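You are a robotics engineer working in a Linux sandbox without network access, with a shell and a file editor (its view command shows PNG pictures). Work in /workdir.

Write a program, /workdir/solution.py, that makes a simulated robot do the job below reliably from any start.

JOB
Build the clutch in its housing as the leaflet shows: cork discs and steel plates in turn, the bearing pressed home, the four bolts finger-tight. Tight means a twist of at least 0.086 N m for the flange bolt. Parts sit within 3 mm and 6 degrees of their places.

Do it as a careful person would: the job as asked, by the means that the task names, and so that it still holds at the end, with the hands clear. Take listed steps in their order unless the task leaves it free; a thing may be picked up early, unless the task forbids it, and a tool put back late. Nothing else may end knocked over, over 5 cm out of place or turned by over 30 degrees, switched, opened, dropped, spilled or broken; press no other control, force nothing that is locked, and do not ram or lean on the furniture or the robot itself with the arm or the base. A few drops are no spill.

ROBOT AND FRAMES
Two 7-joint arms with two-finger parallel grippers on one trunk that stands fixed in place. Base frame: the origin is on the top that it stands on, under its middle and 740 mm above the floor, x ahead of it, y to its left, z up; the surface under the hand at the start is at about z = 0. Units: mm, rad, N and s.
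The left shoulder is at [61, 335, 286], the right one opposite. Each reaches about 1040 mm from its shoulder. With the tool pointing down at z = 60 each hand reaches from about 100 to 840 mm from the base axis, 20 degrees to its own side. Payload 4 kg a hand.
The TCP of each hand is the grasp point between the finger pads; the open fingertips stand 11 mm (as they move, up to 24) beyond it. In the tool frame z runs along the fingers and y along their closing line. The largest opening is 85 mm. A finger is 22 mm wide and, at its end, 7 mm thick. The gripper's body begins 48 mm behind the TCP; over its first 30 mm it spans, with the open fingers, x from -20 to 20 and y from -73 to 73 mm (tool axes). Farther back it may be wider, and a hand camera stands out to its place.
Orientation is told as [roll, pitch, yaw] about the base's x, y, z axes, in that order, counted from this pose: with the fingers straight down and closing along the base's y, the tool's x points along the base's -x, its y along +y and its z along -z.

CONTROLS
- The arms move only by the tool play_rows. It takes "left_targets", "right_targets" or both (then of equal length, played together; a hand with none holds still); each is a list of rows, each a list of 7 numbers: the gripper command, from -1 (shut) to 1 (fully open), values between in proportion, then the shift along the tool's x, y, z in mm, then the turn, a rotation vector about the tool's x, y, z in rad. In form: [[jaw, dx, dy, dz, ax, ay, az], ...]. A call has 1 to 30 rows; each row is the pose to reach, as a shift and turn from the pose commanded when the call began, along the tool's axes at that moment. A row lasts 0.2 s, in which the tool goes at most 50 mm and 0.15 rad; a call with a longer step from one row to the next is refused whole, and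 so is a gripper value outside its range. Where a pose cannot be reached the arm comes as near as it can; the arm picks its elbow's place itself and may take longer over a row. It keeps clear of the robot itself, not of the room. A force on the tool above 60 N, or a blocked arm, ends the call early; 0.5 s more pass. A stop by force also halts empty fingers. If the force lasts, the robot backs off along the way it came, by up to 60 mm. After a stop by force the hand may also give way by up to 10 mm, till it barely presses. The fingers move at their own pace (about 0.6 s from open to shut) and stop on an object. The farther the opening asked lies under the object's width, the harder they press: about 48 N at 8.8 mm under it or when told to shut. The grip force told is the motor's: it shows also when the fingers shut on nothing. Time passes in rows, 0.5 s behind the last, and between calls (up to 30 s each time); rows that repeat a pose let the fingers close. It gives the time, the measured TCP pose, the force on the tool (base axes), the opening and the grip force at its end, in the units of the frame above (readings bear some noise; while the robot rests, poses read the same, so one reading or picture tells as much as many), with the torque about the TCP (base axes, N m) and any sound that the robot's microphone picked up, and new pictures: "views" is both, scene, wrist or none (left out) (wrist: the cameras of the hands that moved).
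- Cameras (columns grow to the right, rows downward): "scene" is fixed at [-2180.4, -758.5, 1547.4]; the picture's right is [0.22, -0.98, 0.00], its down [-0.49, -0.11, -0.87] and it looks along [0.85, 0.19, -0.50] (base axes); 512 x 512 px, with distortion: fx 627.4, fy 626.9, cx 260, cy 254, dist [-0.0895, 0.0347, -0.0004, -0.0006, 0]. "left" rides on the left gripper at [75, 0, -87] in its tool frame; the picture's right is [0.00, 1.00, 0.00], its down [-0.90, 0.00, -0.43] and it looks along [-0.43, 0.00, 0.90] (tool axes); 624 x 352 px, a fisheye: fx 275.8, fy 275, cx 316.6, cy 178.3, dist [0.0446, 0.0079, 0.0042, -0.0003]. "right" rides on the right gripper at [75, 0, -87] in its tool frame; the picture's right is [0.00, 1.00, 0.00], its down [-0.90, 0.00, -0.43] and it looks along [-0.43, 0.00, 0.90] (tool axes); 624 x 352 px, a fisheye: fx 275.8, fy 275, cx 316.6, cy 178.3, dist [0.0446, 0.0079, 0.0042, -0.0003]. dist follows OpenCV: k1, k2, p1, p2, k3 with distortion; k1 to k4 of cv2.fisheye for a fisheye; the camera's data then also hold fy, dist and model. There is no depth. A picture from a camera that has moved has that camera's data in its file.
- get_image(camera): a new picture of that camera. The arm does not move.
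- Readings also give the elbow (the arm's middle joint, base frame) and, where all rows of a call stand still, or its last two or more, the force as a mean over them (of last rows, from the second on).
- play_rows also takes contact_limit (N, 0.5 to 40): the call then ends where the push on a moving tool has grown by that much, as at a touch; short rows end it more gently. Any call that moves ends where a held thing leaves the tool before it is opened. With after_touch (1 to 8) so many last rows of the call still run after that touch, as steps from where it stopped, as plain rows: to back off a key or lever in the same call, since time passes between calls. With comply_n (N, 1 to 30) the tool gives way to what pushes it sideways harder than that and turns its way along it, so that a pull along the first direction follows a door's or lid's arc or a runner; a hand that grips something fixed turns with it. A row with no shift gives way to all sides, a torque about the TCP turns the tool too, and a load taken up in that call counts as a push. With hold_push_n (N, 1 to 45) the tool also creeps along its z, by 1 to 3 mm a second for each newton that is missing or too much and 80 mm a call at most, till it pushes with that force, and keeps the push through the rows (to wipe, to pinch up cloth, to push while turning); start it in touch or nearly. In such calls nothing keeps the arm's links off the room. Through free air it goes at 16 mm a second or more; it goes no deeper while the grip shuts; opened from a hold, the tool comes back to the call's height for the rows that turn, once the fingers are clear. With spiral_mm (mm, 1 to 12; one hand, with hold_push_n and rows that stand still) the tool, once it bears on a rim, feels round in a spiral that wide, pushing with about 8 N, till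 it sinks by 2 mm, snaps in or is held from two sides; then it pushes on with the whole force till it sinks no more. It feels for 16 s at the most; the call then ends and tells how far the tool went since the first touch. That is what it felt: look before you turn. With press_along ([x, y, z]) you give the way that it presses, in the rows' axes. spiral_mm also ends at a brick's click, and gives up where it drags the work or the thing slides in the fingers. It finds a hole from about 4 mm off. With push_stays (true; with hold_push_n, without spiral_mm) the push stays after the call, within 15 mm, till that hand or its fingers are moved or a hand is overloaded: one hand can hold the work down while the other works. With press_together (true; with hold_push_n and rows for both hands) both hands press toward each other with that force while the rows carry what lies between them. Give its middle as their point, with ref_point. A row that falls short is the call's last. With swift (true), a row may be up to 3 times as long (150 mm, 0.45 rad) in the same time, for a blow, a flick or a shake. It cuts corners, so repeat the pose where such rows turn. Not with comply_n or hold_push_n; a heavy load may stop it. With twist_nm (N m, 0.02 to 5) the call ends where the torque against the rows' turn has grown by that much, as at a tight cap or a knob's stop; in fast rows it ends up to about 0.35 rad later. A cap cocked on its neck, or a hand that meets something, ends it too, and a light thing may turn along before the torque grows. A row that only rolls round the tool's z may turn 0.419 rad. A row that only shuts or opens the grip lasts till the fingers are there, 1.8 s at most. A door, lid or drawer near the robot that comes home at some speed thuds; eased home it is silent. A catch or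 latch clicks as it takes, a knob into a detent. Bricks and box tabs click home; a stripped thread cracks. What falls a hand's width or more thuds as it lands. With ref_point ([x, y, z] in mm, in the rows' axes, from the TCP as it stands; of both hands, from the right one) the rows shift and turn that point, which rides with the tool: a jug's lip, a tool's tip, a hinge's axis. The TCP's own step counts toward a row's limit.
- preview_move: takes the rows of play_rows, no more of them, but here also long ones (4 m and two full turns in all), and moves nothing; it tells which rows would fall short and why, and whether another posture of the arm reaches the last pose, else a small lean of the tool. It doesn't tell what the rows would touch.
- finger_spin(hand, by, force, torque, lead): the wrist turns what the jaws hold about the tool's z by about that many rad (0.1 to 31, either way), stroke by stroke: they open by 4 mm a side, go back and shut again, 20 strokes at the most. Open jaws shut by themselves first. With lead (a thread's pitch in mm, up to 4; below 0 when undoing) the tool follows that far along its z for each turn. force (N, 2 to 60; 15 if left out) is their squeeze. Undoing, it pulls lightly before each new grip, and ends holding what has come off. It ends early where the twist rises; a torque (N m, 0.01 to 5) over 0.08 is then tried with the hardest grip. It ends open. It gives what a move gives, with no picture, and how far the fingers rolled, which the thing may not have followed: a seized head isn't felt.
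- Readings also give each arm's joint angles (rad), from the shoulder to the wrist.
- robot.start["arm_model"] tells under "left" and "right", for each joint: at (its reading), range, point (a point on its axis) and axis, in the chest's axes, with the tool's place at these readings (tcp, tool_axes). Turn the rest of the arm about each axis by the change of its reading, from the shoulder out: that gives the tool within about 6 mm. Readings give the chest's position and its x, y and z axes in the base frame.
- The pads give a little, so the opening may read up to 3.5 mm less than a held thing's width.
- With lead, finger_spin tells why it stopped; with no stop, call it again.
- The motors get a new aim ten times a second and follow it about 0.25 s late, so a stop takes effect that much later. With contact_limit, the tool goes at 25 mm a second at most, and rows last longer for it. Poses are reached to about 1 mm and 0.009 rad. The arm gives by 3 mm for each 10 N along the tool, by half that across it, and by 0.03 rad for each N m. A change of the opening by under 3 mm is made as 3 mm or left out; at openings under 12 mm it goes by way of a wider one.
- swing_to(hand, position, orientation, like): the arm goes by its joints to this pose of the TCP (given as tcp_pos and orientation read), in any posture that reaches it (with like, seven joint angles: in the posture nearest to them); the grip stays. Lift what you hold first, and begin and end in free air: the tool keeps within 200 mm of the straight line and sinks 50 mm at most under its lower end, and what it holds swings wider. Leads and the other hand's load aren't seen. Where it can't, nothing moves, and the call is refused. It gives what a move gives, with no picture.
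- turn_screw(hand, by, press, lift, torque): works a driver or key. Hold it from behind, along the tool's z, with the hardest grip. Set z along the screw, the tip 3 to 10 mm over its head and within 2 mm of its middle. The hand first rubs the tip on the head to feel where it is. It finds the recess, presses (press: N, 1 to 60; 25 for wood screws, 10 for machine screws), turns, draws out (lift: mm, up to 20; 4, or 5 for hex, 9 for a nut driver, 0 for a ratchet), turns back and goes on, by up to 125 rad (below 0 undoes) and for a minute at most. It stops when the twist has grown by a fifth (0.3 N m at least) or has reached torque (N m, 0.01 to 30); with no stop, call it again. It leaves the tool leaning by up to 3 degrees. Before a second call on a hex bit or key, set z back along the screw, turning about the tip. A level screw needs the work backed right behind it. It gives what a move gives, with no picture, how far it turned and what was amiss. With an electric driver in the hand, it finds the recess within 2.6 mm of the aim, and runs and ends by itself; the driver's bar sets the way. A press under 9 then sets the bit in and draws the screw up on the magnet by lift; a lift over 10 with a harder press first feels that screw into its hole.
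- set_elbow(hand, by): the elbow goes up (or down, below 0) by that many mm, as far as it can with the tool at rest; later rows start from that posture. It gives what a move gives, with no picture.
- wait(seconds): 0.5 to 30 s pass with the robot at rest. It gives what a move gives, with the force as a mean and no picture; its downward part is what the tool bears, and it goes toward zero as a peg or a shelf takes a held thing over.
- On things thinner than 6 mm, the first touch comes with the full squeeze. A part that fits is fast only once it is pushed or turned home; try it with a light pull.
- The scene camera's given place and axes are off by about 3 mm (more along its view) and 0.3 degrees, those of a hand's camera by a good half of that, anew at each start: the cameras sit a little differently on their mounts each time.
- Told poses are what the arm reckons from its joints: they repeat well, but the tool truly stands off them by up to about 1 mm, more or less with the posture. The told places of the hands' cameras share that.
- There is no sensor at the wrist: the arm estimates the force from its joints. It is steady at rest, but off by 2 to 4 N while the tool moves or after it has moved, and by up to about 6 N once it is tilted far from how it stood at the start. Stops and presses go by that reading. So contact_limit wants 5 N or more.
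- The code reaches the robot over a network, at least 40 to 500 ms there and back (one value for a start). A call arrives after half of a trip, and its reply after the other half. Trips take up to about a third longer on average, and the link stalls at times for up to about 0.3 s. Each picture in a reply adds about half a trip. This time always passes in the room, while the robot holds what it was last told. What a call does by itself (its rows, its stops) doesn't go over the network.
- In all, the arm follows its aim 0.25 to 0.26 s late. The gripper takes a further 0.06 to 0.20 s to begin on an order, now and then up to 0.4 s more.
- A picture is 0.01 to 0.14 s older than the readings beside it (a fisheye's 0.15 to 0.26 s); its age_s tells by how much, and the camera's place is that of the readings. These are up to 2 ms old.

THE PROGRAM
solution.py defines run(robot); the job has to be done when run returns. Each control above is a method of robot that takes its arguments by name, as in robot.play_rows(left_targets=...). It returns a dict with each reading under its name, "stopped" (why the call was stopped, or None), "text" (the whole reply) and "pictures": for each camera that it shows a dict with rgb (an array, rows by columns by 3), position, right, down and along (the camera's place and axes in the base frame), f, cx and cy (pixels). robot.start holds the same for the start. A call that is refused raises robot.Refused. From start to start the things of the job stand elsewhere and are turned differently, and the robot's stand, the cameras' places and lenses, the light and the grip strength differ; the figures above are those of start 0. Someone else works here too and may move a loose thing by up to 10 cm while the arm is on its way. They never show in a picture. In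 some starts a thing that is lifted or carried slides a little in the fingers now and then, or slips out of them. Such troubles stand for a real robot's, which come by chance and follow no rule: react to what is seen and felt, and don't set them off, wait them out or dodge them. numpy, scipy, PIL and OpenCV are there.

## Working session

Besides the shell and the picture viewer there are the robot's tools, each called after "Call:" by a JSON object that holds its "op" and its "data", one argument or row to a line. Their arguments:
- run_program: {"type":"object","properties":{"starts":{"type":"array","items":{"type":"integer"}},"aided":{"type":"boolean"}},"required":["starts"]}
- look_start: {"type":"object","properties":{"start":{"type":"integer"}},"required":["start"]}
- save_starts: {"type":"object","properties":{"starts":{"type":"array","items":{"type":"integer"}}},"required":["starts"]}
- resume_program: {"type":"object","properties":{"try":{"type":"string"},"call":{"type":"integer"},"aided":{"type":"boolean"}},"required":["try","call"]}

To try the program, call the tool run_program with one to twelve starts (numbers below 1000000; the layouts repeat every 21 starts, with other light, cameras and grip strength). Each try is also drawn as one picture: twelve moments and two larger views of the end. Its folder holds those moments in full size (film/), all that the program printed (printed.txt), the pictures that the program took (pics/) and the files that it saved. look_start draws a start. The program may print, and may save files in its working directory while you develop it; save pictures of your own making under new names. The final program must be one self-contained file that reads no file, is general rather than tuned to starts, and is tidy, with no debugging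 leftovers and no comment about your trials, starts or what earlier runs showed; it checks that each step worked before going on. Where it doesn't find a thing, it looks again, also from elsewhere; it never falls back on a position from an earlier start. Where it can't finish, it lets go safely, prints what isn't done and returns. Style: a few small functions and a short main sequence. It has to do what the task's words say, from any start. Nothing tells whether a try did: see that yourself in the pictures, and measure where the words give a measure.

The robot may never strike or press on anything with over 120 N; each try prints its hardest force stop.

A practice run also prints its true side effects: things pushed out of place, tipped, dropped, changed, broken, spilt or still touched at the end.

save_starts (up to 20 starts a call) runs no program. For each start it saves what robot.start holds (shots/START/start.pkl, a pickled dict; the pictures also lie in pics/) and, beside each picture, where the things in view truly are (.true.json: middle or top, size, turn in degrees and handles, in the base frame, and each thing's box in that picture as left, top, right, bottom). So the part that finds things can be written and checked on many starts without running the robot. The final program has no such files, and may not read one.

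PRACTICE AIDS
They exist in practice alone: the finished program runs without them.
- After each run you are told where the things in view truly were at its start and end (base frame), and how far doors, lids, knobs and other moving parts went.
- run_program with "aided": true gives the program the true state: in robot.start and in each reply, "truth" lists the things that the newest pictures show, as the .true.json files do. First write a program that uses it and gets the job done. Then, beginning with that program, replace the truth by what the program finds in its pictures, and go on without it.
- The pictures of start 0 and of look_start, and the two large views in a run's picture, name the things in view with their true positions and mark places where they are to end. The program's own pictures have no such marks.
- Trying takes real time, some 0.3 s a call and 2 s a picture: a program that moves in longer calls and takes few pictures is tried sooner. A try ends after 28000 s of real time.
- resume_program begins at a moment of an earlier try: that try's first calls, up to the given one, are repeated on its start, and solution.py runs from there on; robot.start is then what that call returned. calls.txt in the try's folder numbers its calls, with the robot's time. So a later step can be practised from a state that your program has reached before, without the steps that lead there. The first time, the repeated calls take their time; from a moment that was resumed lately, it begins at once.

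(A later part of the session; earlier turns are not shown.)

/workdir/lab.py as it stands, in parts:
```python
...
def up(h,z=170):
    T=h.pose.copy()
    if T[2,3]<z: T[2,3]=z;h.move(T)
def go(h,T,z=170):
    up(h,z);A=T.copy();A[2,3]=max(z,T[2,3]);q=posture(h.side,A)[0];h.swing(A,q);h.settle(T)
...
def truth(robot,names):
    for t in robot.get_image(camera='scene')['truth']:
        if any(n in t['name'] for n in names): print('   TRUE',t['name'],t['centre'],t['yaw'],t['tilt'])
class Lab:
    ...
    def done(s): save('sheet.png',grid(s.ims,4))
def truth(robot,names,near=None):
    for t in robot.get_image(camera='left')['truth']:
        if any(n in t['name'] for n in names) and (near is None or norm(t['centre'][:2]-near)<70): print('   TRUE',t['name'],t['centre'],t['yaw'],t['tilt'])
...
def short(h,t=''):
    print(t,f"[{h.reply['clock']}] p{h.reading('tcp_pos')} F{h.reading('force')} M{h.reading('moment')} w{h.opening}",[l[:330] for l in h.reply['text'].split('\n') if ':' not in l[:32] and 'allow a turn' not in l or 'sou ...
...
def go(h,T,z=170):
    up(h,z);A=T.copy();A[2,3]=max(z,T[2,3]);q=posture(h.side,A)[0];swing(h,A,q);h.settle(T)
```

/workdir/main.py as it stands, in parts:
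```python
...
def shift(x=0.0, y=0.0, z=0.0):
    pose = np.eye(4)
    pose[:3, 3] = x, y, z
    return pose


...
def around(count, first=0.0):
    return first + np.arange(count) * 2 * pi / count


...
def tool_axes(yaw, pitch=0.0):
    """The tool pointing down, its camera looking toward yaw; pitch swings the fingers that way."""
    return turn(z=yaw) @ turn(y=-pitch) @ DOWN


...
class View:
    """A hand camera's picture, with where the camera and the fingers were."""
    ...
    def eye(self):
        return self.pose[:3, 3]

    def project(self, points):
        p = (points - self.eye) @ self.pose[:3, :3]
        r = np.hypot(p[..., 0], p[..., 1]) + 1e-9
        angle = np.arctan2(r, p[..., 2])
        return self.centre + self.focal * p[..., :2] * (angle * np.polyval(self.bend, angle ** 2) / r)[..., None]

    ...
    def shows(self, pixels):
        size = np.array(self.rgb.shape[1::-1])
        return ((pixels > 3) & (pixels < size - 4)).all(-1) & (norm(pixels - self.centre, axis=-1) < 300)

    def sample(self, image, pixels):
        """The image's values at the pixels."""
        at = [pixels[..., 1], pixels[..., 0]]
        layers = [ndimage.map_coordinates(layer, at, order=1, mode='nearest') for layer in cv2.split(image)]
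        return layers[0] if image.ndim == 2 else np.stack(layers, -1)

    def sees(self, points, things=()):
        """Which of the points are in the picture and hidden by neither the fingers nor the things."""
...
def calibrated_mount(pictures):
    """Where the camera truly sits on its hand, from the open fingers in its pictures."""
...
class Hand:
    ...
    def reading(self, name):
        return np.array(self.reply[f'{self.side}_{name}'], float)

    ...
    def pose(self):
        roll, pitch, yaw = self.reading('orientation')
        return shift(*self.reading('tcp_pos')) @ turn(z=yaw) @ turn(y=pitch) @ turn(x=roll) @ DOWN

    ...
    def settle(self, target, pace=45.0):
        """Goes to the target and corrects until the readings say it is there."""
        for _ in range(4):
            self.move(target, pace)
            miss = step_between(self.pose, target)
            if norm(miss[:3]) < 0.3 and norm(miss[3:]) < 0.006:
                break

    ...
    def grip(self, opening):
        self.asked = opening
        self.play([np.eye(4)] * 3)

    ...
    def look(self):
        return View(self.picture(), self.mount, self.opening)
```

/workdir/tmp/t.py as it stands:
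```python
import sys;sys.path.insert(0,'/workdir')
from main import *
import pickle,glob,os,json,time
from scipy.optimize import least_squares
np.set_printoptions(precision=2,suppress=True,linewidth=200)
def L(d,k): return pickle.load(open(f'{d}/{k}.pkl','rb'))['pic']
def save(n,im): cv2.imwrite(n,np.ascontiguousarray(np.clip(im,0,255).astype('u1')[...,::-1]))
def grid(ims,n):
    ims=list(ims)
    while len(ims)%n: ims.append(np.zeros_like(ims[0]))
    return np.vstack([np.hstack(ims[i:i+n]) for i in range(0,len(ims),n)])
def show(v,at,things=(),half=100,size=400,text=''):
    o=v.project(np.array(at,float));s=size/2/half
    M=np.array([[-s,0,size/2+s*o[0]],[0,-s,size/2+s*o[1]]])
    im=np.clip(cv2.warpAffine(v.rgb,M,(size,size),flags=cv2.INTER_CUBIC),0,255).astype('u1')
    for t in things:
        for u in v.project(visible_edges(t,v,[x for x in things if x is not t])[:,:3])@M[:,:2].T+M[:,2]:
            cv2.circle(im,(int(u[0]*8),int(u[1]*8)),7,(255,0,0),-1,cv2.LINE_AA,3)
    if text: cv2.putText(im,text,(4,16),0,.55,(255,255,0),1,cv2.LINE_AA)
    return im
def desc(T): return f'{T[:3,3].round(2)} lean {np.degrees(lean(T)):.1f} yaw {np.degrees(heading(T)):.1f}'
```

Call:
{"op": "resume_program", "data": {
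  "try": "008_start1",
  "call": 470,
  "aided": true
}}

```text
start 1: the program ran to its end; ended at 701 s after 59 calls; force stops 0; side effects: none; picture: runs/011_start1/film.png
truly, at the start (base frame, mm): thrust washer middle [418.0, 425.0, 18.0], turned -90.0 degrees; clutch centre middle [435.0, -23.0, 27.0], turned -90.0 degrees; cork disc middle [246.0, 165.0, 14.0], turned -78.0 degrees; plain steel plate middle [244.0, -168.0, 13.0], turned -83.0 degrees; cork disc middle [246.0, 315.0, 14.0], turned -60.0 degrees; plain steel plate middle [243.0, -318.0, 13.0], turned -69.0 degrees; cork disc middle [396.0, 165.0, 14.0], turned -42.0 degrees; plain steel plate middle [394.0, -169.0, 13.0], turned -55.0 degrees; cork disc middle [396.0, 315.0, 14.0], turned -24.0 degrees; spring plate middle [137.0, -152.0, 9.0], turned 92.0 degrees; lifter pin middle [252.0, -182.0, 7.0], turned 44.0 degrees; green spring middle [212.0, 513.0, 12.0], turned 142.0 degrees; green spring middle [501.0, 287.0, 12.0], turned 88.0 degrees; green spring middle [585.0, 388.0, 12.0], turned -111.0 degrees; green spring middle [351.0, 496.0, 12.0], turned -172.0 degrees; release bearing middle [540.0, -216.0, 5.0], turned 41.0 degrees
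truly, at the end (base frame, mm): clutch centre middle [276.0, 0.0, 65.0], turned -89.0 degrees; cork disc middle [276.0, 0.0, 49.0], turned -91.0 degrees; plain steel plate middle [245.0, -168.0, 13.0], turned -83.0 degrees; cork disc middle [276.0, 0.0, 52.0], turned -45.0 degrees; cork disc middle [276.0, 0.0, 44.0], turned -45.0 degrees; cork disc middle [276.0, 0.0, 57.0], turned -45.0 degrees; spring plate middle [276.0, 0.0, 69.0], turned 90.0 degrees; lifter pin middle [252.0, -182.0, 7.0], turned 44.0 degrees; green spring middle [212.0, 513.0, 12.0], turned 142.0 degrees; green spring middle [293.0, 18.0, 80.0], turned 82.0 degrees; green spring middle [258.0, 17.0, 80.0], turned -109.0 degrees; green spring middle [294.0, -17.0, 80.0], turned -173.0 degrees; release bearing middle [276.0, 0.0, 76.0], turned 85.0 degrees; flange bolt middle [415.0, -513.0, 10.0], turned 60.0 degrees; flange bolt middle [166.0, -483.0, 10.0], turned 5.0 degrees; flange bolt middle [293.0, 18.0, 96.0], turned 78.0 degrees
bolt [ 508.66 -133.43    8.21] [-0.75  0.58 -0.32] 0.7301587301587301
lowest [ 4.9  -1.31]
at [654.3] p[ 491.  -120.6   26.4] F[-0.5 -0.2  3.5] M[-0.05  0.46  0.18] w26.5 
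gripped [656.1] p[ 491.6 -121.5   27. ] F[-1.6 -2.5  3.7] M[0.07 0.25 0.26] w12.0 
 in hand [-0.08 -0.01  0.03  0.    0.03 -0.02] 0.8918918918918919
q [-0.04  1.26  0.    2.2  -1.33  1.5  -2.81]
refused 0 it found no way there; nothing moved
refused 1 it found no way there; nothing moved
down [689.0] p[297.7  39.1 112.6] F[-0.1 -4.5  3.4] M[ 0.13 -0.16 -0.07] w12.0 ["stopped in row 9 (left hand): the force on the tool changed by as much as was asked; the commanded pose now lies on the row's line, as far along as the tool got"]
 tip at [ 0.15  0.05 -6.68]
   TRUE flange bolt [293.0, 18.0, 96.0] 78.0 0
   TRUE flange bolt [293.0, 18.0, 96.0] 78.0 0
```

View /workdir/runs/011_start1/sheet.png

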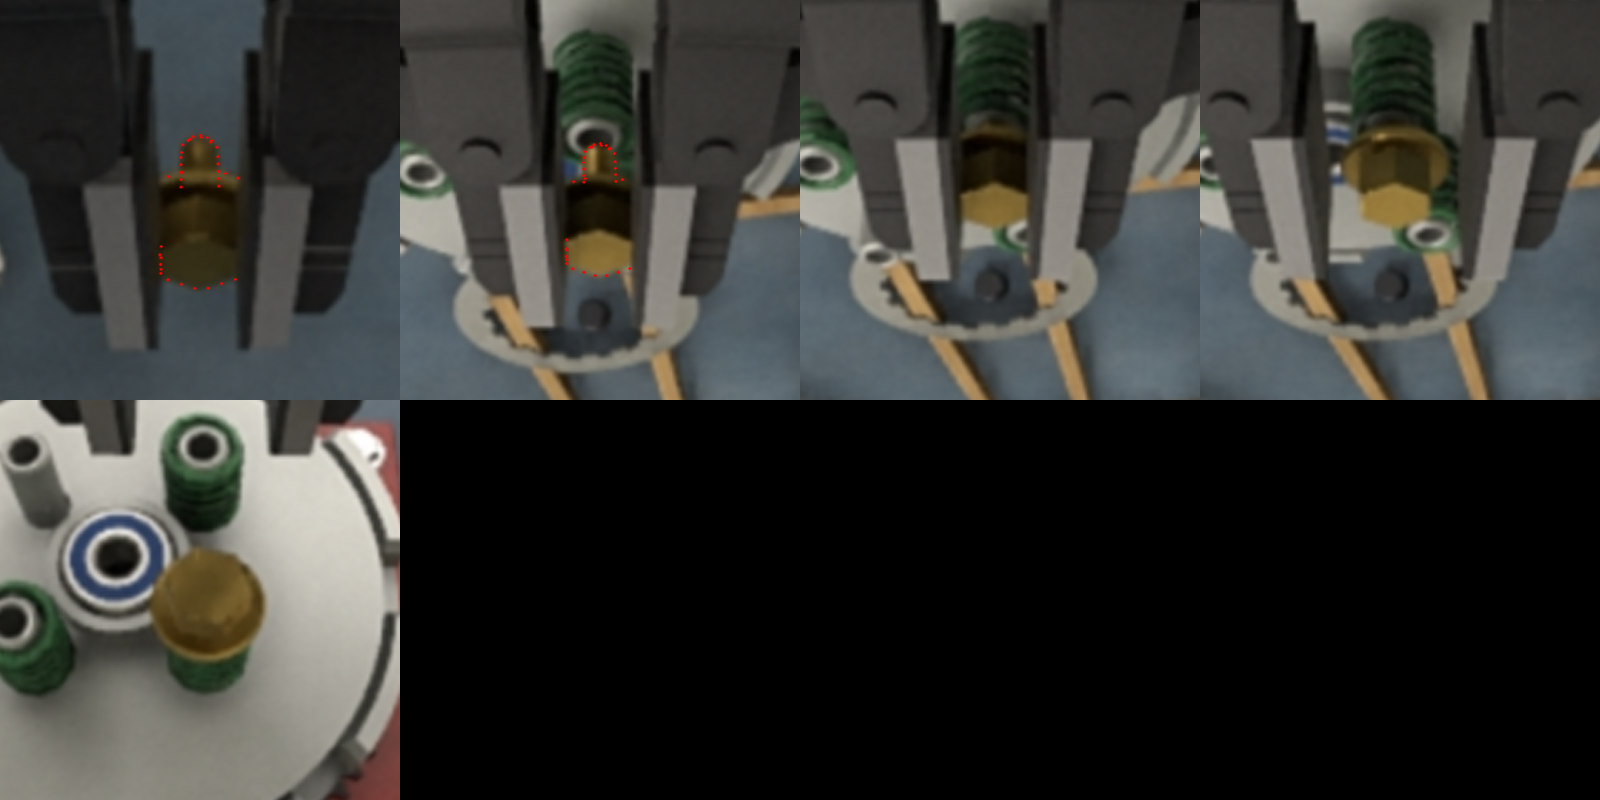

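```bash
cd /workdir; tail -3 runs/011_start1/calls.txt
```

```text
525 700.8 s play_rows
526 700.9 s get_image
527 701.0 s get_image
```

```bash
cd /workdir; cat > solution.py <<'E'
import sys;sys.path.insert(0,'/workdir')
from exp import *
def run(robot):
    s=Lab(robot);l,r,H=s.l,s.r,s.H
    P=H.pose@shift(*POSTS[0]);l.grip(24)
    go(l,P@shift(z=101.5+tip(12)+10)@tool_axes(pi));l.settle(P@shift(z=101.5+tip(12))@tool_axes(pi),4)
    for k in range(5):
        l.reply=robot.finger_spin(hand='left',by=15,lead=1.0,torque=0.12)
        print(l.reply['text'] if k==0 else '');short(l,'spin');print([k for k in l.reply if 'left' not in k and 'right' not in k],l.reply['stopped'],l.reading('orientation'));truth(robot,['bolt'],H.pose[:2,3])
        v=l.look();s.ims.append(show(v,(293,17,100),[],70))
        if l.reply['stopped']:break
    l.asked=l.opening;up(l,150);v=l.look();s.ims.append(show(v,(293,17,100),[],70))
    s.done()
E
```

```text
(no output)
```

Call:
{"op": "resume_program", "data": {
  "try": "011_start1",
  "call": 527,
  "aided": true
}}

```text
start 1: the program ran to its end; ended at 894 s after 22 calls; force stops 0; side effects: none; picture: runs/012_start1/film.png
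truly, at the start (base frame, mm): thrust washer middle [418.0, 425.0, 18.0], turned -90.0 degrees; clutch centre middle [435.0, -23.0, 27.0], turned -90.0 degrees; cork disc middle [246.0, 165.0, 14.0], turned -78.0 degrees; plain steel plate middle [244.0, -168.0, 13.0], turned -83.0 degrees; cork disc middle [246.0, 315.0, 14.0], turned -60.0 degrees; plain steel plate middle [243.0, -318.0, 13.0], turned -69.0 degrees; cork disc middle [396.0, 165.0, 14.0], turned -42.0 degrees; plain steel plate middle [394.0, -169.0, 13.0], turned -55.0 degrees; cork disc middle [396.0, 315.0, 14.0], turned -24.0 degrees; spring plate middle [137.0, -152.0, 9.0], turned 92.0 degrees; lifter pin middle [252.0, -182.0, 7.0], turned 44.0 degrees; green spring middle [212.0, 513.0, 12.0], turned 142.0 degrees; green spring middle [501.0, 287.0, 12.0], turned 88.0 degrees; green spring middle [585.0, 388.0, 12.0], turned -111.0 degrees; green spring middle [351.0, 496.0, 12.0], turned -172.0 degrees; release bearing middle [540.0, -216.0, 5.0], turned 41.0 degrees
truly, at the end (base frame, mm): clutch centre middle [276.0, 0.0, 65.0], turned -89.0 degrees; cork disc middle [276.0, 0.0, 49.0], turned -90.0 degrees; plain steel plate middle [245.0, -168.0, 13.0], turned -83.0 degrees; cork disc middle [276.0, 0.0, 52.0], turned -45.0 degrees; cork disc middle [276.0, 0.0, 44.0], turned -44.0 degrees; cork disc middle [276.0, 0.0, 57.0], turned -45.0 degrees; spring plate middle [276.0, 0.0, 69.0], turned 90.0 degrees; lifter pin middle [252.0, -182.0, 7.0], turned 44.0 degrees; green spring middle [212.0, 513.0, 12.0], turned 142.0 degrees; green spring middle [293.0, 18.0, 80.0], turned 82.0 degrees; green spring middle [258.0, 17.0, 80.0], turned -110.0 degrees; green spring middle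 [293.0, -17.0, 80.0], turned -173.0 degrees; release bearing middle [276.0, 0.0, 76.0], turned 84.0 degrees; flange bolt middle [415.0, -513.0, 10.0], turned 60.0 degrees; flange bolt middle [166.0, -483.0, 10.0], turned 5.0 degrees; flange bolt middle [293.0, 18.0, 90.0], turned -50.0 degrees
clock: 772.9
left_tcp_pos: [293.3, 18.1, 124.3]
left_orientation: [-0.002, 0.0, 0.705]
left_force: [-0.4, -2.8, 1.1]
left_mean force: [-0.43, -2.77, 1.08]
left_moment: [0.23, 0.31, 0.15]
left_grip_width: 20.8
left_grip_force: 0.0
left_joint angles: [0.436, 0.543, -0.689, 1.951, 0.473, 0.81, 1.047]
left_elbow: [257.0, 246.1, 648.2]
right_tcp_pos: [299.8, -600.3, 299.5]
right_orientation: [0.0, -0.001, -3.14]
right_force: [0.7, -0.2, -0.1]
right_mean force: [0.69, -0.15, -0.25]
right_moment: [-0.11, 0.08, -0.29]
right_grip_width: 85.2
right_grip_force: 0.1
right_joint angles: [-0.829, 0.145, 0.023, 1.726, -0.002, 1.272, 0.853]
right_elbow: [97.0, -379.0, 702.1]
chest position: [0.2, 0.2, 285.8]
chest axes: [[1.0, 0.0, 0.0], [0.0, 1.0, 0.0], [0.0, 0.0, 1.0]]
head pan, tilt: [-0.003, 1.059]
fingers rolled: 14.992
strokes: 6
spin [772.9] p[293.3  18.1 124.3] F[-0.4 -2.8  1.1] M[0.23 0.31 0.15] w20.8 ['fingers rolled: 14.992']
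['stopped', 'text', 'clock', 'chest position', 'chest axes', 'head pan, tilt', 'fingers rolled', 'strokes', 'truth', 'pictures'] None [-0.   0.   0.7]
   TRUE flange bolt [293.0, 18.0, 94.0] -81.0 0

spin [832.8] p[293.7  17.1 121.9] F[-0.1 -1.8  0.4] M[0.1  0.15 0.13] w18.8 ['fingers rolled: 14.835']
['stopped', 'text', 'clock', 'chest position', 'chest axes', 'head pan, tilt', 'fingers rolled', 'strokes', 'truth', 'pictures'] None [-0.   -0.01 -1.57]
   TRUE flange bolt [293.0, 17.0, 91.0] 150.0 0

spin [892.2] p[294.5  17.1 120.8] F[ 0.3 -1.9  0.2] M[0.1  0.32 0.05] w18.8 ['fingers rolled: 9.652', 'stopped: the twist at the wrist rose to the torque asked for']
['stopped', 'text', 'clock', 'chest position', 'chest axes', 'head pan, tilt', 'fingers rolled', 'strokes', 'truth', 'pictures'] the twist at the wrist rose to the torque asked for [ 0.01 -0.    1.23]
   TRUE flange bolt [293.0, 18.0, 90.0] -50.0 0
```

```bash
cd /workdir; tail -1 runs/012_start1/calls.txt; cat > solution.py <<'E'
import sys;sys.path.insert(0,'/workdir')
from exp import *
def run(robot):
    s=Lab(robot);l,r,H=s.l,s.r,s.H
    P=H.pose@shift(*POSTS[0]);l.grip(24)
    go(l,P@shift(z=95.5+tip(12)+15)@tool_axes(pi));l.settle(P@shift(z=95.5+tip(12))@tool_axes(pi),4)
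    for tq in (.1,.12,.15,.2,.25,.3,.4,.6):
        l.reply=robot.finger_spin(hand='left',by=2,lead=1.0,torque=tq)
        short(l,f'spin {tq}');truth(robot,['bolt'],H.pose[:2,3])
E
```

```text
549 893.5 s get_image
```

Call:
{"op": "resume_program", "data": {
  "try": "012_start1",
  "call": 549,
  "aided": true
}}

```text
start 1: the program ran to its end; ended at 1028 s after 25 calls; force stops 0; side effects: none; picture: runs/013_start1/film.png
truly, at the start (base frame, mm): thrust washer middle [418.0, 425.0, 18.0], turned -90.0 degrees; clutch centre middle [435.0, -23.0, 27.0], turned -90.0 degrees; cork disc middle [246.0, 165.0, 14.0], turned -78.0 degrees; plain steel plate middle [244.0, -168.0, 13.0], turned -83.0 degrees; cork disc middle [246.0, 315.0, 14.0], turned -60.0 degrees; plain steel plate middle [243.0, -318.0, 13.0], turned -69.0 degrees; cork disc middle [396.0, 165.0, 14.0], turned -42.0 degrees; plain steel plate middle [394.0, -169.0, 13.0], turned -55.0 degrees; cork disc middle [396.0, 315.0, 14.0], turned -24.0 degrees; spring plate middle [137.0, -152.0, 9.0], turned 92.0 degrees; lifter pin middle [252.0, -182.0, 7.0], turned 44.0 degrees; green spring middle [212.0, 513.0, 12.0], turned 142.0 degrees; green spring middle [501.0, 287.0, 12.0], turned 88.0 degrees; green spring middle [585.0, 388.0, 12.0], turned -111.0 degrees; green spring middle [351.0, 496.0, 12.0], turned -172.0 degrees; release bearing middle [540.0, -216.0, 5.0], turned 41.0 degrees
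truly, at the end (base frame, mm): clutch centre middle [276.0, 0.0, 65.0], turned -92.0 degrees; cork disc middle [276.0, 0.0, 49.0], turned -91.0 degrees; plain steel plate middle [245.0, -168.0, 13.0], turned -83.0 degrees; cork disc middle [276.0, 0.0, 52.0], turned -46.0 degrees; cork disc middle [276.0, 0.0, 44.0], turned -46.0 degrees; cork disc middle [276.0, 0.0, 57.0], turned -46.0 degrees; spring plate middle [276.0, 0.0, 69.0], turned 88.0 degrees; lifter pin middle [252.0, -182.0, 7.0], turned 44.0 degrees; green spring middle [294.0, 17.0, 80.0], turned 78.0 degrees; green spring middle [259.0, 18.0, 80.0], turned -112.0 degrees; green spring middle [293.0, -17.0, 80.0], turned -176.0 degrees; release bearing middle [276.0, 0.0, 76.0], turned 82.0 degrees; flange bolt middle [415.0, -513.0, 10.0], turned 60.0 degrees; flange bolt middle [166.0, -483.0, 10.0], turned 5.0 degrees; flange bolt middle [294.0, 17.0, 90.0], turned -71.0 degrees; flange bolt middle [602.0, -340.0, 10.0], turned 85.0 degrees
spin 0.1 [919.3] p[294.5  17.1 119.3] F[-0.3 -2.9  1.5] M[0.2  0.12 0.12] w20.0 ['fingers rolled: 0.017', 'stopped: the twist at the wrist rose to the torque asked for']
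   TRUE flange bolt [294.0, 17.0, 90.0] -61.0 0
spin 0.12 [930.2] p[294.5  17.3 119.2] F[-0.3 -2.4  1.4] M[0.11 0.23 0.  ] w18.8 ['fingers rolled: 0.035', 'stopped: the twist at the wrist rose to the torque asked for']
   TRUE flange bolt [294.0, 17.0, 90.0] -63.0 0
spin 0.15 [941.2] p[294.5  17.1 119.1] F[ 0.  -1.6  1. ] M[-0.1   0.34  0.06] w18.8 ['fingers rolled: 0.035', 'stopped: the twist at the wrist rose to the torque asked for']
   TRUE flange bolt [294.0, 17.0, 90.0] -66.0 0
spin 0.2 [952.5] p[295.   16.9 118.9] F[-0.2 -3.  -0.1] M[0.31 0.2  0.19] w19.2 ['fingers rolled: 0.017', 'stopped: the twist at the wrist rose to the torque asked for']
   TRUE flange bolt [294.0, 17.0, 90.0] -66.0 0
spin 0.25 [962.0] p[293.7  17.5 119.2] F[ 0.3 -2.7  0.6] M[0.08 0.37 0.07] w18.8 ['fingers rolled: 2.007']
   TRUE flange bolt [294.0, 17.0, 90.0] -67.0 0
spin 0.3 [985.6] p[293.4  17.5 119.3] F[ 0.9 -1.4  0.8] M[-0.09  0.45  0.12] w18.8 ['fingers rolled: 2.007']
   TRUE flange bolt [293.0, 17.0, 90.0] -67.0 0
spin 0.4 [1007.2] p[293.9  17.1 119.7] F[-0.3 -2.4  0.3] M[0.   0.18 0.11] w18.8 ['fingers rolled: 2.007']
   TRUE flange bolt [294.0, 17.0, 90.0] -70.0 0
spin 0.6 [1028.3] p[294.5  17.6 119.6] F[ 0.7 -3.7  0.2] M[0.42 0.36 0.11] w20.5 ['fingers rolled: 2.007']
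   TRUE flange bolt [294.0, 17.0, 90.0] -71.0 0
```

```bash
cd /workdir
for d in runs/00[5-9]* runs/01*; do echo $d $(stat -c %y $d/solution.py | cut -c12-19) $(ls -tr $d/pics | head -1 | xargs -I{} stat -c %y $d/pics/{} | cut -c12-19) $(stat -c %y $d/film.png | cut -c12-19) $(tail -1 $d/calls.txt); done
```

```text
runs/005_start0 10:58:15 00:00:00 00:00:00 19 31.7 s get_image
runs/005_start1 10:58:31 00:00:00 00:00:00 19 33.7 s get_image
runs/005_start10 10:58:46 00:00:00 00:00:00 19 38.6 s get_image
runs/005_start2 10:58:36 00:00:00 00:00:00 19 40.1 s get_image
runs/005_start3 10:58:47 00:00:00 00:00:00 19 31.1 s get_image
runs/005_start4 10:58:15 00:00:00 00:00:00 19 35.9 s get_image
runs/005_start5 10:58:59 00:00:00 00:00:00 19 34.6 s get_image
runs/005_start6 10:58:11 00:00:00 00:00:00 19 28.3 s get_image
runs/005_start7 10:58:11 00:00:00 00:00:00 19 39.4 s get_image
runs/005_start8 10:58:35 00:00:00 00:00:00 19 35.5 s get_image
runs/005_start9 10:58:28 00:00:00 00:00:00 19 38.4 s get_image
runs/006_start1 11:03:48 00:00:00 00:00:00 138 157.4 s get_image
runs/007_start1 11:11:29 00:00:00 00:00:00 335 424.3 s get_image
runs/008_start1 11:20:55 00:00:00 00:00:00 470 602.1 s get_image
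runs/009_start1 11:33:23 00:00:00 00:00:00 485 626.2 s play_rows
runs/010_start1 11:37:32 00:00:00 00:00:00 505 659.9 s play_rows
runs/011_start1 11:39:44 00:00:00 00:00:00 527 701.0 s get_image
runs/012_start1 11:42:07 00:00:00 00:00:00 549 893.5 s get_image
runs/013_start1 11:55:58 00:00:00 00:00:00 574 1028.3 s get_image
```

```bash
cd /workdir; cat > tmp/sv.py <<'E'
from t import *
def survey(s):
    f=f'/workdir/tmp/mounts{s}.pkl';sv=pickle.load(open(f'/workdir/runs/005_start{s}/survey.pkl','rb'))
    if not os.path.exists(f): pickle.dump((calibrated_mount(sv[:4]),calibrated_mount(sv[4:])),open(f,'wb'))
    m=pickle.load(open(f,'rb'));return [View(p,m[i//4]) for i,p in enumerate(sv)]
def mosaic(vs,z=0,c=1.5):
    X,Y=np.meshgrid(np.arange(850,-150,-c),np.arange(900,-1000,-c),indexing='ij');P=np.stack([X,Y,X*0+z],-1)
    out=np.zeros(P.shape,'f4');best=np.full(X.shape,1e9)
    for v in vs:
        px=v.project(P);ok=v.shows(px)&(px[...,1]>150);d=np.where(ok,np.abs(Y-v.eye[1]),1e9);m=d<best;out[m]=v.sample(v.rgb,px[m]);best[m]=d[m]
    return out
E
cat > tmp/a.py <<'E'
from sv import *
for s in range(11):
    vs=survey(s);print(s,[np.median(np.vstack([v.rgb[150:,100:500].reshape(-1,3) for v in g]),0) for g in (vs[:4],vs[4:])])
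vs=survey(5);print(vs[0].pose)
save('a.png',np.vstack([mosaic(survey(5)),mosaic(survey(9))]));save('b.png',grid([v.rgb for v in vs],2))
E
cd tmp; python a.py
```

```text
0 [array([112.67, 125.45, 111.6 ], dtype=float32), array([102.41, 112.8 , 113.34], dtype=float32)]
1 [array([81.31, 88.75, 86.06], dtype=float32), array([83.71, 91.94, 93.19], dtype=float32)]
2 [array([ 89.05, 106.06,  96.38], dtype=float32), array([ 88.5 ,  97.26, 102.38], dtype=float32)]
3 [array([ 98.18, 108.66, 108.14], dtype=float32), array([109.52, 117.23, 116.56], dtype=float32)]
4 [array([ 97.07, 110.83, 117.71], dtype=float32), array([112.95, 122.73, 120.  ], dtype=float32)]
5 [array([80.44, 90.04, 95.58], dtype=float32), array([106.94, 104.8 , 104.29], dtype=float32)]
6 [array([ 91.85, 103.37,  98.52], dtype=float32), array([ 91.94, 100.59, 103.17], dtype=float32)]
7 [array([ 91.89, 113.96, 108.61], dtype=float32), array([ 87.86,  99.98, 101.22], dtype=float32)]
8 [array([ 94.31, 104.49,  99.19], dtype=float32), array([90.79, 94.89, 97.63], dtype=float32)]
9 [array([ 99.14, 113.38, 104.83], dtype=float32), array([101.35, 106.67, 106.7 ], dtype=float32)]
10 [array([ 94.47, 115.66, 106.51], dtype=float32), array([ 91.62,  99.02, 102.48], dtype=float32)]
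[[ -1.     0.     0.   300.39]
 [  0.     0.97   0.24  48.84]
 [ -0.     0.24  -0.97 373.29]
 [  0.     0.     0.     1.  ]]
```

View /workdir/tmp/a.png

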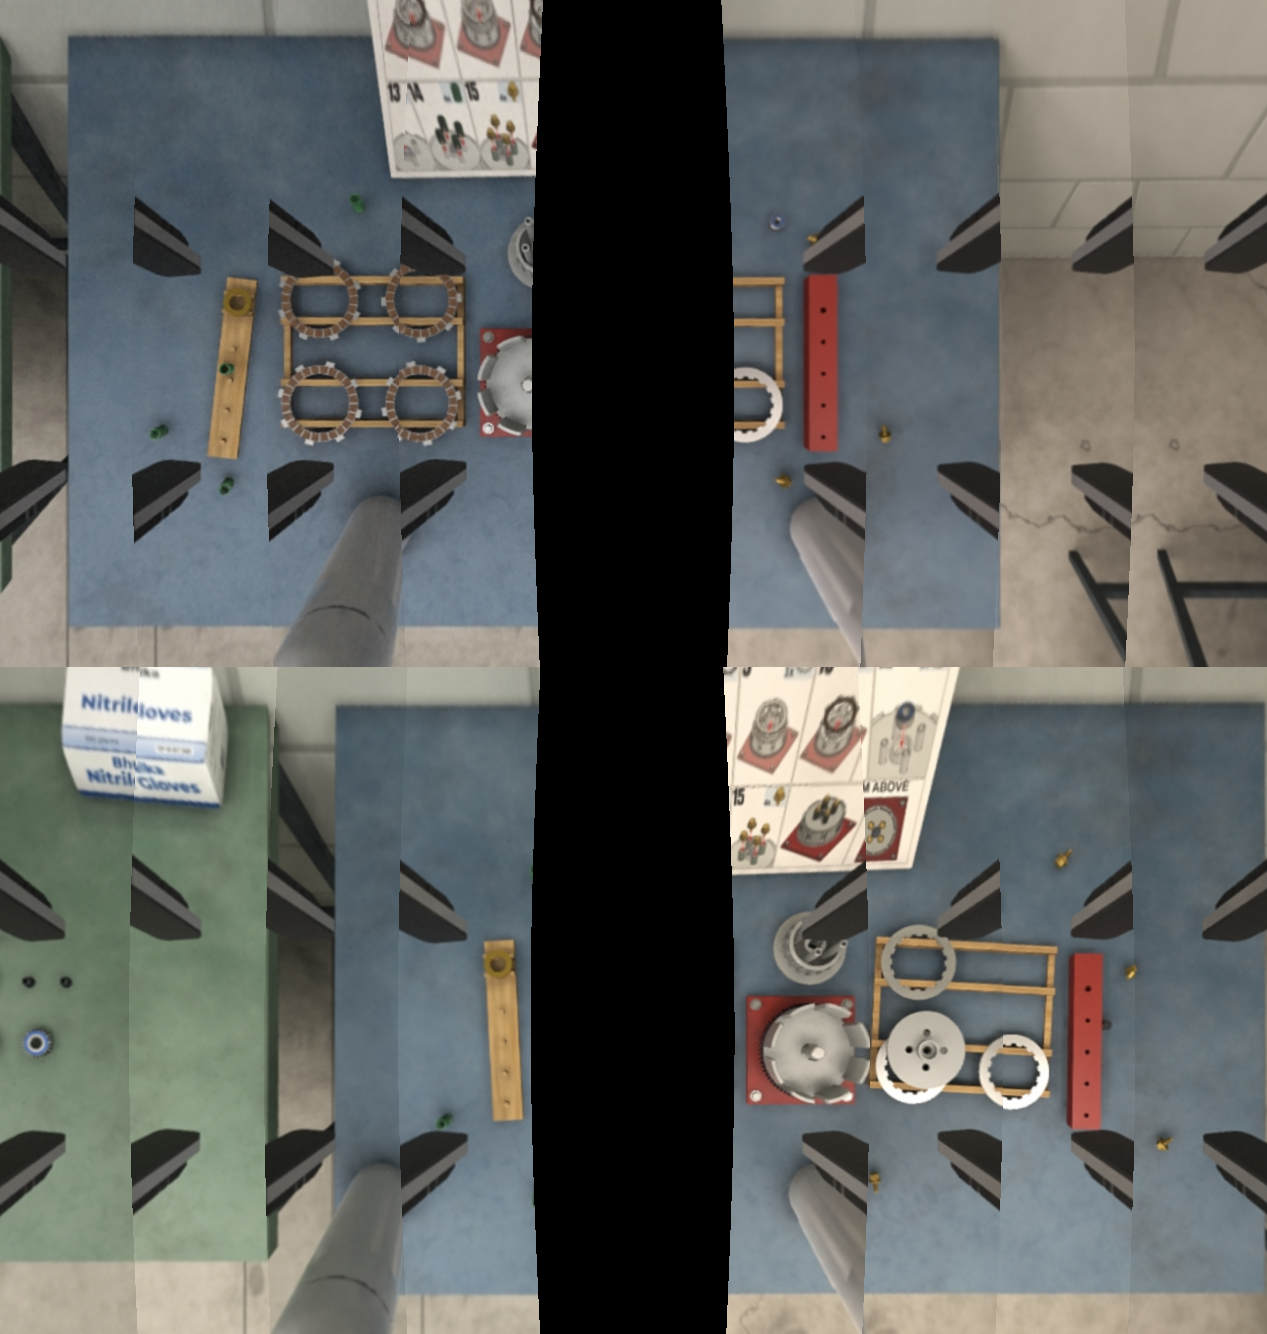

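View /workdir/tmp/b.png

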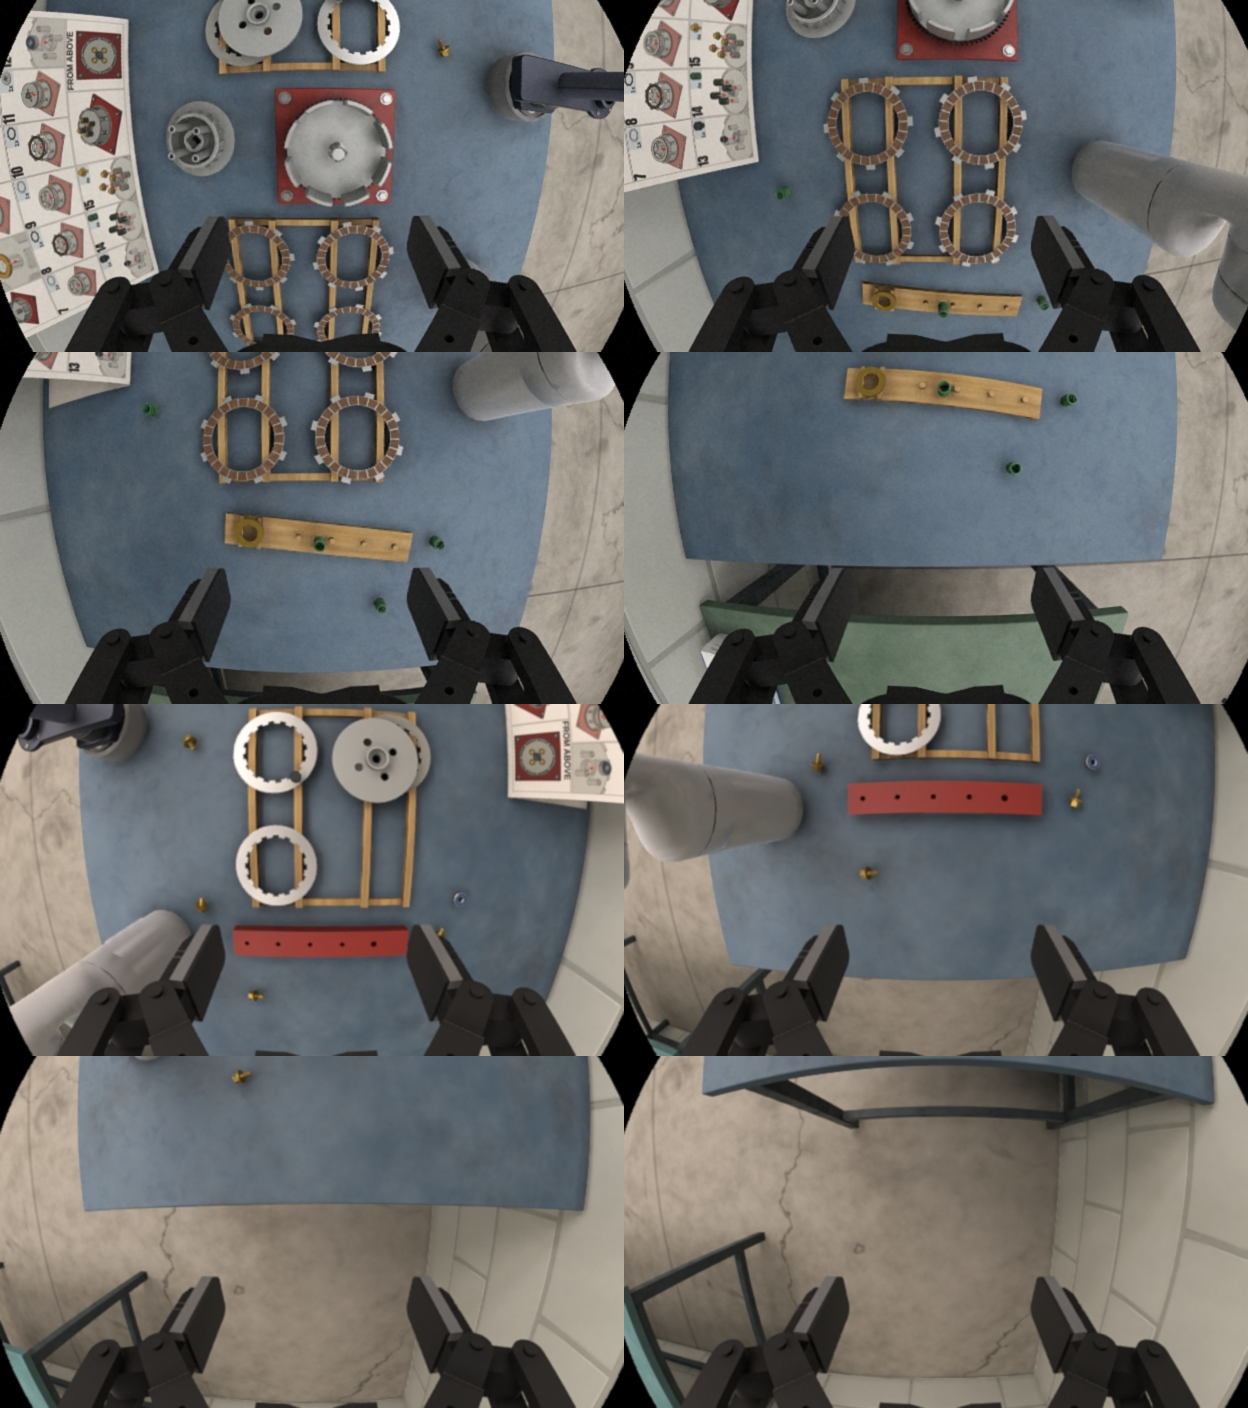

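```bash
cd /workdir; cat >> tmp/sv.py <<'E'
def truths(s):
    th={}
    for f in glob.glob(f'/workdir/shots/{s}/pics/*.true.json'):
        for t in json.load(open(f))['things']: th[(t['name'],tuple(t['centre']))]=t
    return list(th.values())
def table(vs):
    p=np.vstack([v.rgb[::4,::4].reshape(-1,3) for v in vs]);return np.median(p[(p[:,2]>1.15*p[:,0])&(p[:,2]>p[:,1])&(p[:,2]>50)],0)
E
cat > tmp/a.py <<'E'
from sv import *
from collections import defaultdict
D=defaultdict(list)
for s in range(11):
    vs=survey(s);T=[table(vs[:4]),table(vs[4:])];print(s,T)
    for i,v in enumerate(vs):
        l=np.log(v.rgb+8)-np.log(T[i//4]+8);f=np.dstack([l[...,0]-l[...,1],l[...,2]-l[...,1],l[...,1]]).astype('f4')
        m=(v.rgb[...,2]>1.1*v.rgb[...,0])&(v.rgb[...,2]>v.rgb[...,1])&(v.rgb[...,2]>40);D['table'].append(f[:200][m[:200]][::20])
        for t in truths(s):
            n=t['name'];c=np.array(t['centre'])
            if abs(c[1]-v.eye[1])>170: continue
            r={'cork disc':(47,52),'plain steel plate':(44,51),'spring plate':(33,50),'clutch centre':(35,50),'thrust washer':(14,17),'lifter pin':(0,3),'green spring':(0,6),'release bearing':(0,8),'flange bolt':(0,3),'bolt board':(9,12),'peg board':(9,14)}.get(n)
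            if r is None: continue
            if n=='clutch centre':c[2]=8
            P=np.vstack([arc(x,0,around(12))[:,:3] for x in np.linspace(*r,3)])+c;P=P[v.sees(P)]
            if len(P):D[n].append(v.sample(f,v.project(P)))
for n,x in D.items():
    x=np.vstack(x);print(f'{n:20}',len(x),*[np.percentile(x[:,k],[2,15,50,85,98]) for k in range(3)])
E
cd tmp; python a.py
```

```text
0 [array([101.23, 117.03, 119.87], dtype=float32), array([102.77, 119.24, 125.28], dtype=float32)]
1 [array([ 85.03,  96.75, 103.48], dtype=float32), array([75.04, 89.06, 97.  ], dtype=float32)]
2 [array([ 83.9 , 101.78, 111.  ], dtype=float32), array([ 84.75,  98.44, 107.61], dtype=float32)]
3 [array([100.09, 116.11, 124.72], dtype=float32), array([100.56, 115.8 , 122.82], dtype=float32)]
4 [array([101.31, 122.32, 138.86], dtype=float32), array([ 93.13, 113.45, 125.43], dtype=float32)]
5 [array([ 84.11,  96.97, 108.42], dtype=float32), array([ 87.42,  98.11, 106.87], dtype=float32)]
6 [array([ 89.52, 103.62, 111.5 ], dtype=float32), array([ 84.55,  98.89, 108.4 ], dtype=float32)]
7 [array([ 81.88, 102.57, 116.59], dtype=float32), array([ 86.64, 103.28, 109.46], dtype=float32)]
8 [array([ 94.17, 106.56, 116.72], dtype=float32), array([ 82.88,  94.1 , 102.63], dtype=float32)]
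9 [array([ 95.8 , 110.77, 119.8 ], dtype=float32), array([ 91.57, 103.81, 110.1 ], dtype=float32)]
10 [array([ 91.1 , 112.79, 125.02], dtype=float32), array([ 89.31, 101.71, 109.52], dtype=float32)]
table                274641 [-0.04 -0.02  0.01  0.03  0.07] [-0.04 -0.02 -0.    0.01  0.03] [-0.46 -0.17 -0.    0.21  0.32]
thrust washer        684 [0.32 0.33 0.34 0.36 0.37] [-0.97 -0.93 -0.9  -0.85 -0.75] [-0.13 -0.09 -0.04  0.03  0.11]
cork disc            2261 [0.22 0.25 0.33 0.4  0.43] [-0.39 -0.36 -0.27 -0.19 -0.16] [-0.35 -0.25 -0.07  0.21  0.35]
green spring         2524 [-0.44 -0.37 -0.27 -0.15  0.06] [-0.59 -0.5  -0.42 -0.31 -0.15] [-1.32 -0.84 -0.26 -0.09  0.03]
clutch centre        660 [0.11 0.13 0.14 0.15 0.15] [-0.16 -0.14 -0.13 -0.12 -0.1 ] [-0.38 -0.05  0.15  0.31  0.41]
plain steel plate    1951 [0.12 0.14 0.15 0.16 0.18] [-0.18 -0.16 -0.13 -0.1  -0.05] [0.15 0.29 0.58 0.8  0.88]
spring plate         654 [0.11 0.13 0.14 0.15 0.16] [-0.15 -0.14 -0.13 -0.11 -0.1 ] [0.22 0.33 0.45 0.67 0.73]
lifter pin           540 [0.1  0.12 0.14 0.15 0.16] [-0.1  -0.08 -0.07 -0.06 -0.04] [-1.01 -0.77 -0.56 -0.37 -0.33]
release bearing      683 [-0.03  0.01  0.06  0.11  0.15] [-0.14 -0.06  0.02  0.13  0.17] [-1.09 -0.84 -0.21  0.07  0.41]
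```

```bash
cd /workdir; cat > tmp/a.py <<'E'
from sv import *
C=dict(bench=(0,0,-.1),shade=(0.02,-.01,-.8),steel=(.15,-.13,.35),black=(.14,-.09,-.7),cork=(.36,-.3,0),wood=(.37,-.58,.3),gold=(.38,-.88,0),green=(-.24,-.42,-.4),red=(.9,-.15,-.5),blue=(-.12,.17,-.3))
PAL=np.array([(60,60,90),(40,40,70),(255,255,255),(0,0,0),(200,100,100),(150,110,50),(255,255,0),(0,255,0),(255,0,0),(0,200,255)])
P=np.array(list(C.values()))
def cl(v,T):
    l=np.log(v.rgb+8)-np.log(T+8);f=np.dstack([l[...,0]-l[...,1],l[...,2]-l[...,1],l[...,1]]).astype('f4')
    return PAL[norm((f[:,:,None]-P)*(1,1,.12),axis=-1).argmin(-1)]
ims=[]
for s,i in [(5,4),(5,1),(9,4),(9,5),(0,5),(2,4),(6,4),(10,5)]:
    vs=survey(s);T=table(vs[i//4*4:][:4]);ims.append(cl(vs[i],T)[:270])
vs=survey(1)
for k,g in [('pin0',0),('wash0',0),('bear0',4),('spr0',0)]: ims.append(cl(View(L('../runs/003_start1',k)),table(vs[g:g+4]))[:270])
save('a.png',grid(ims,3))
E
cd tmp; python a.py
```

```text
(no output)
```

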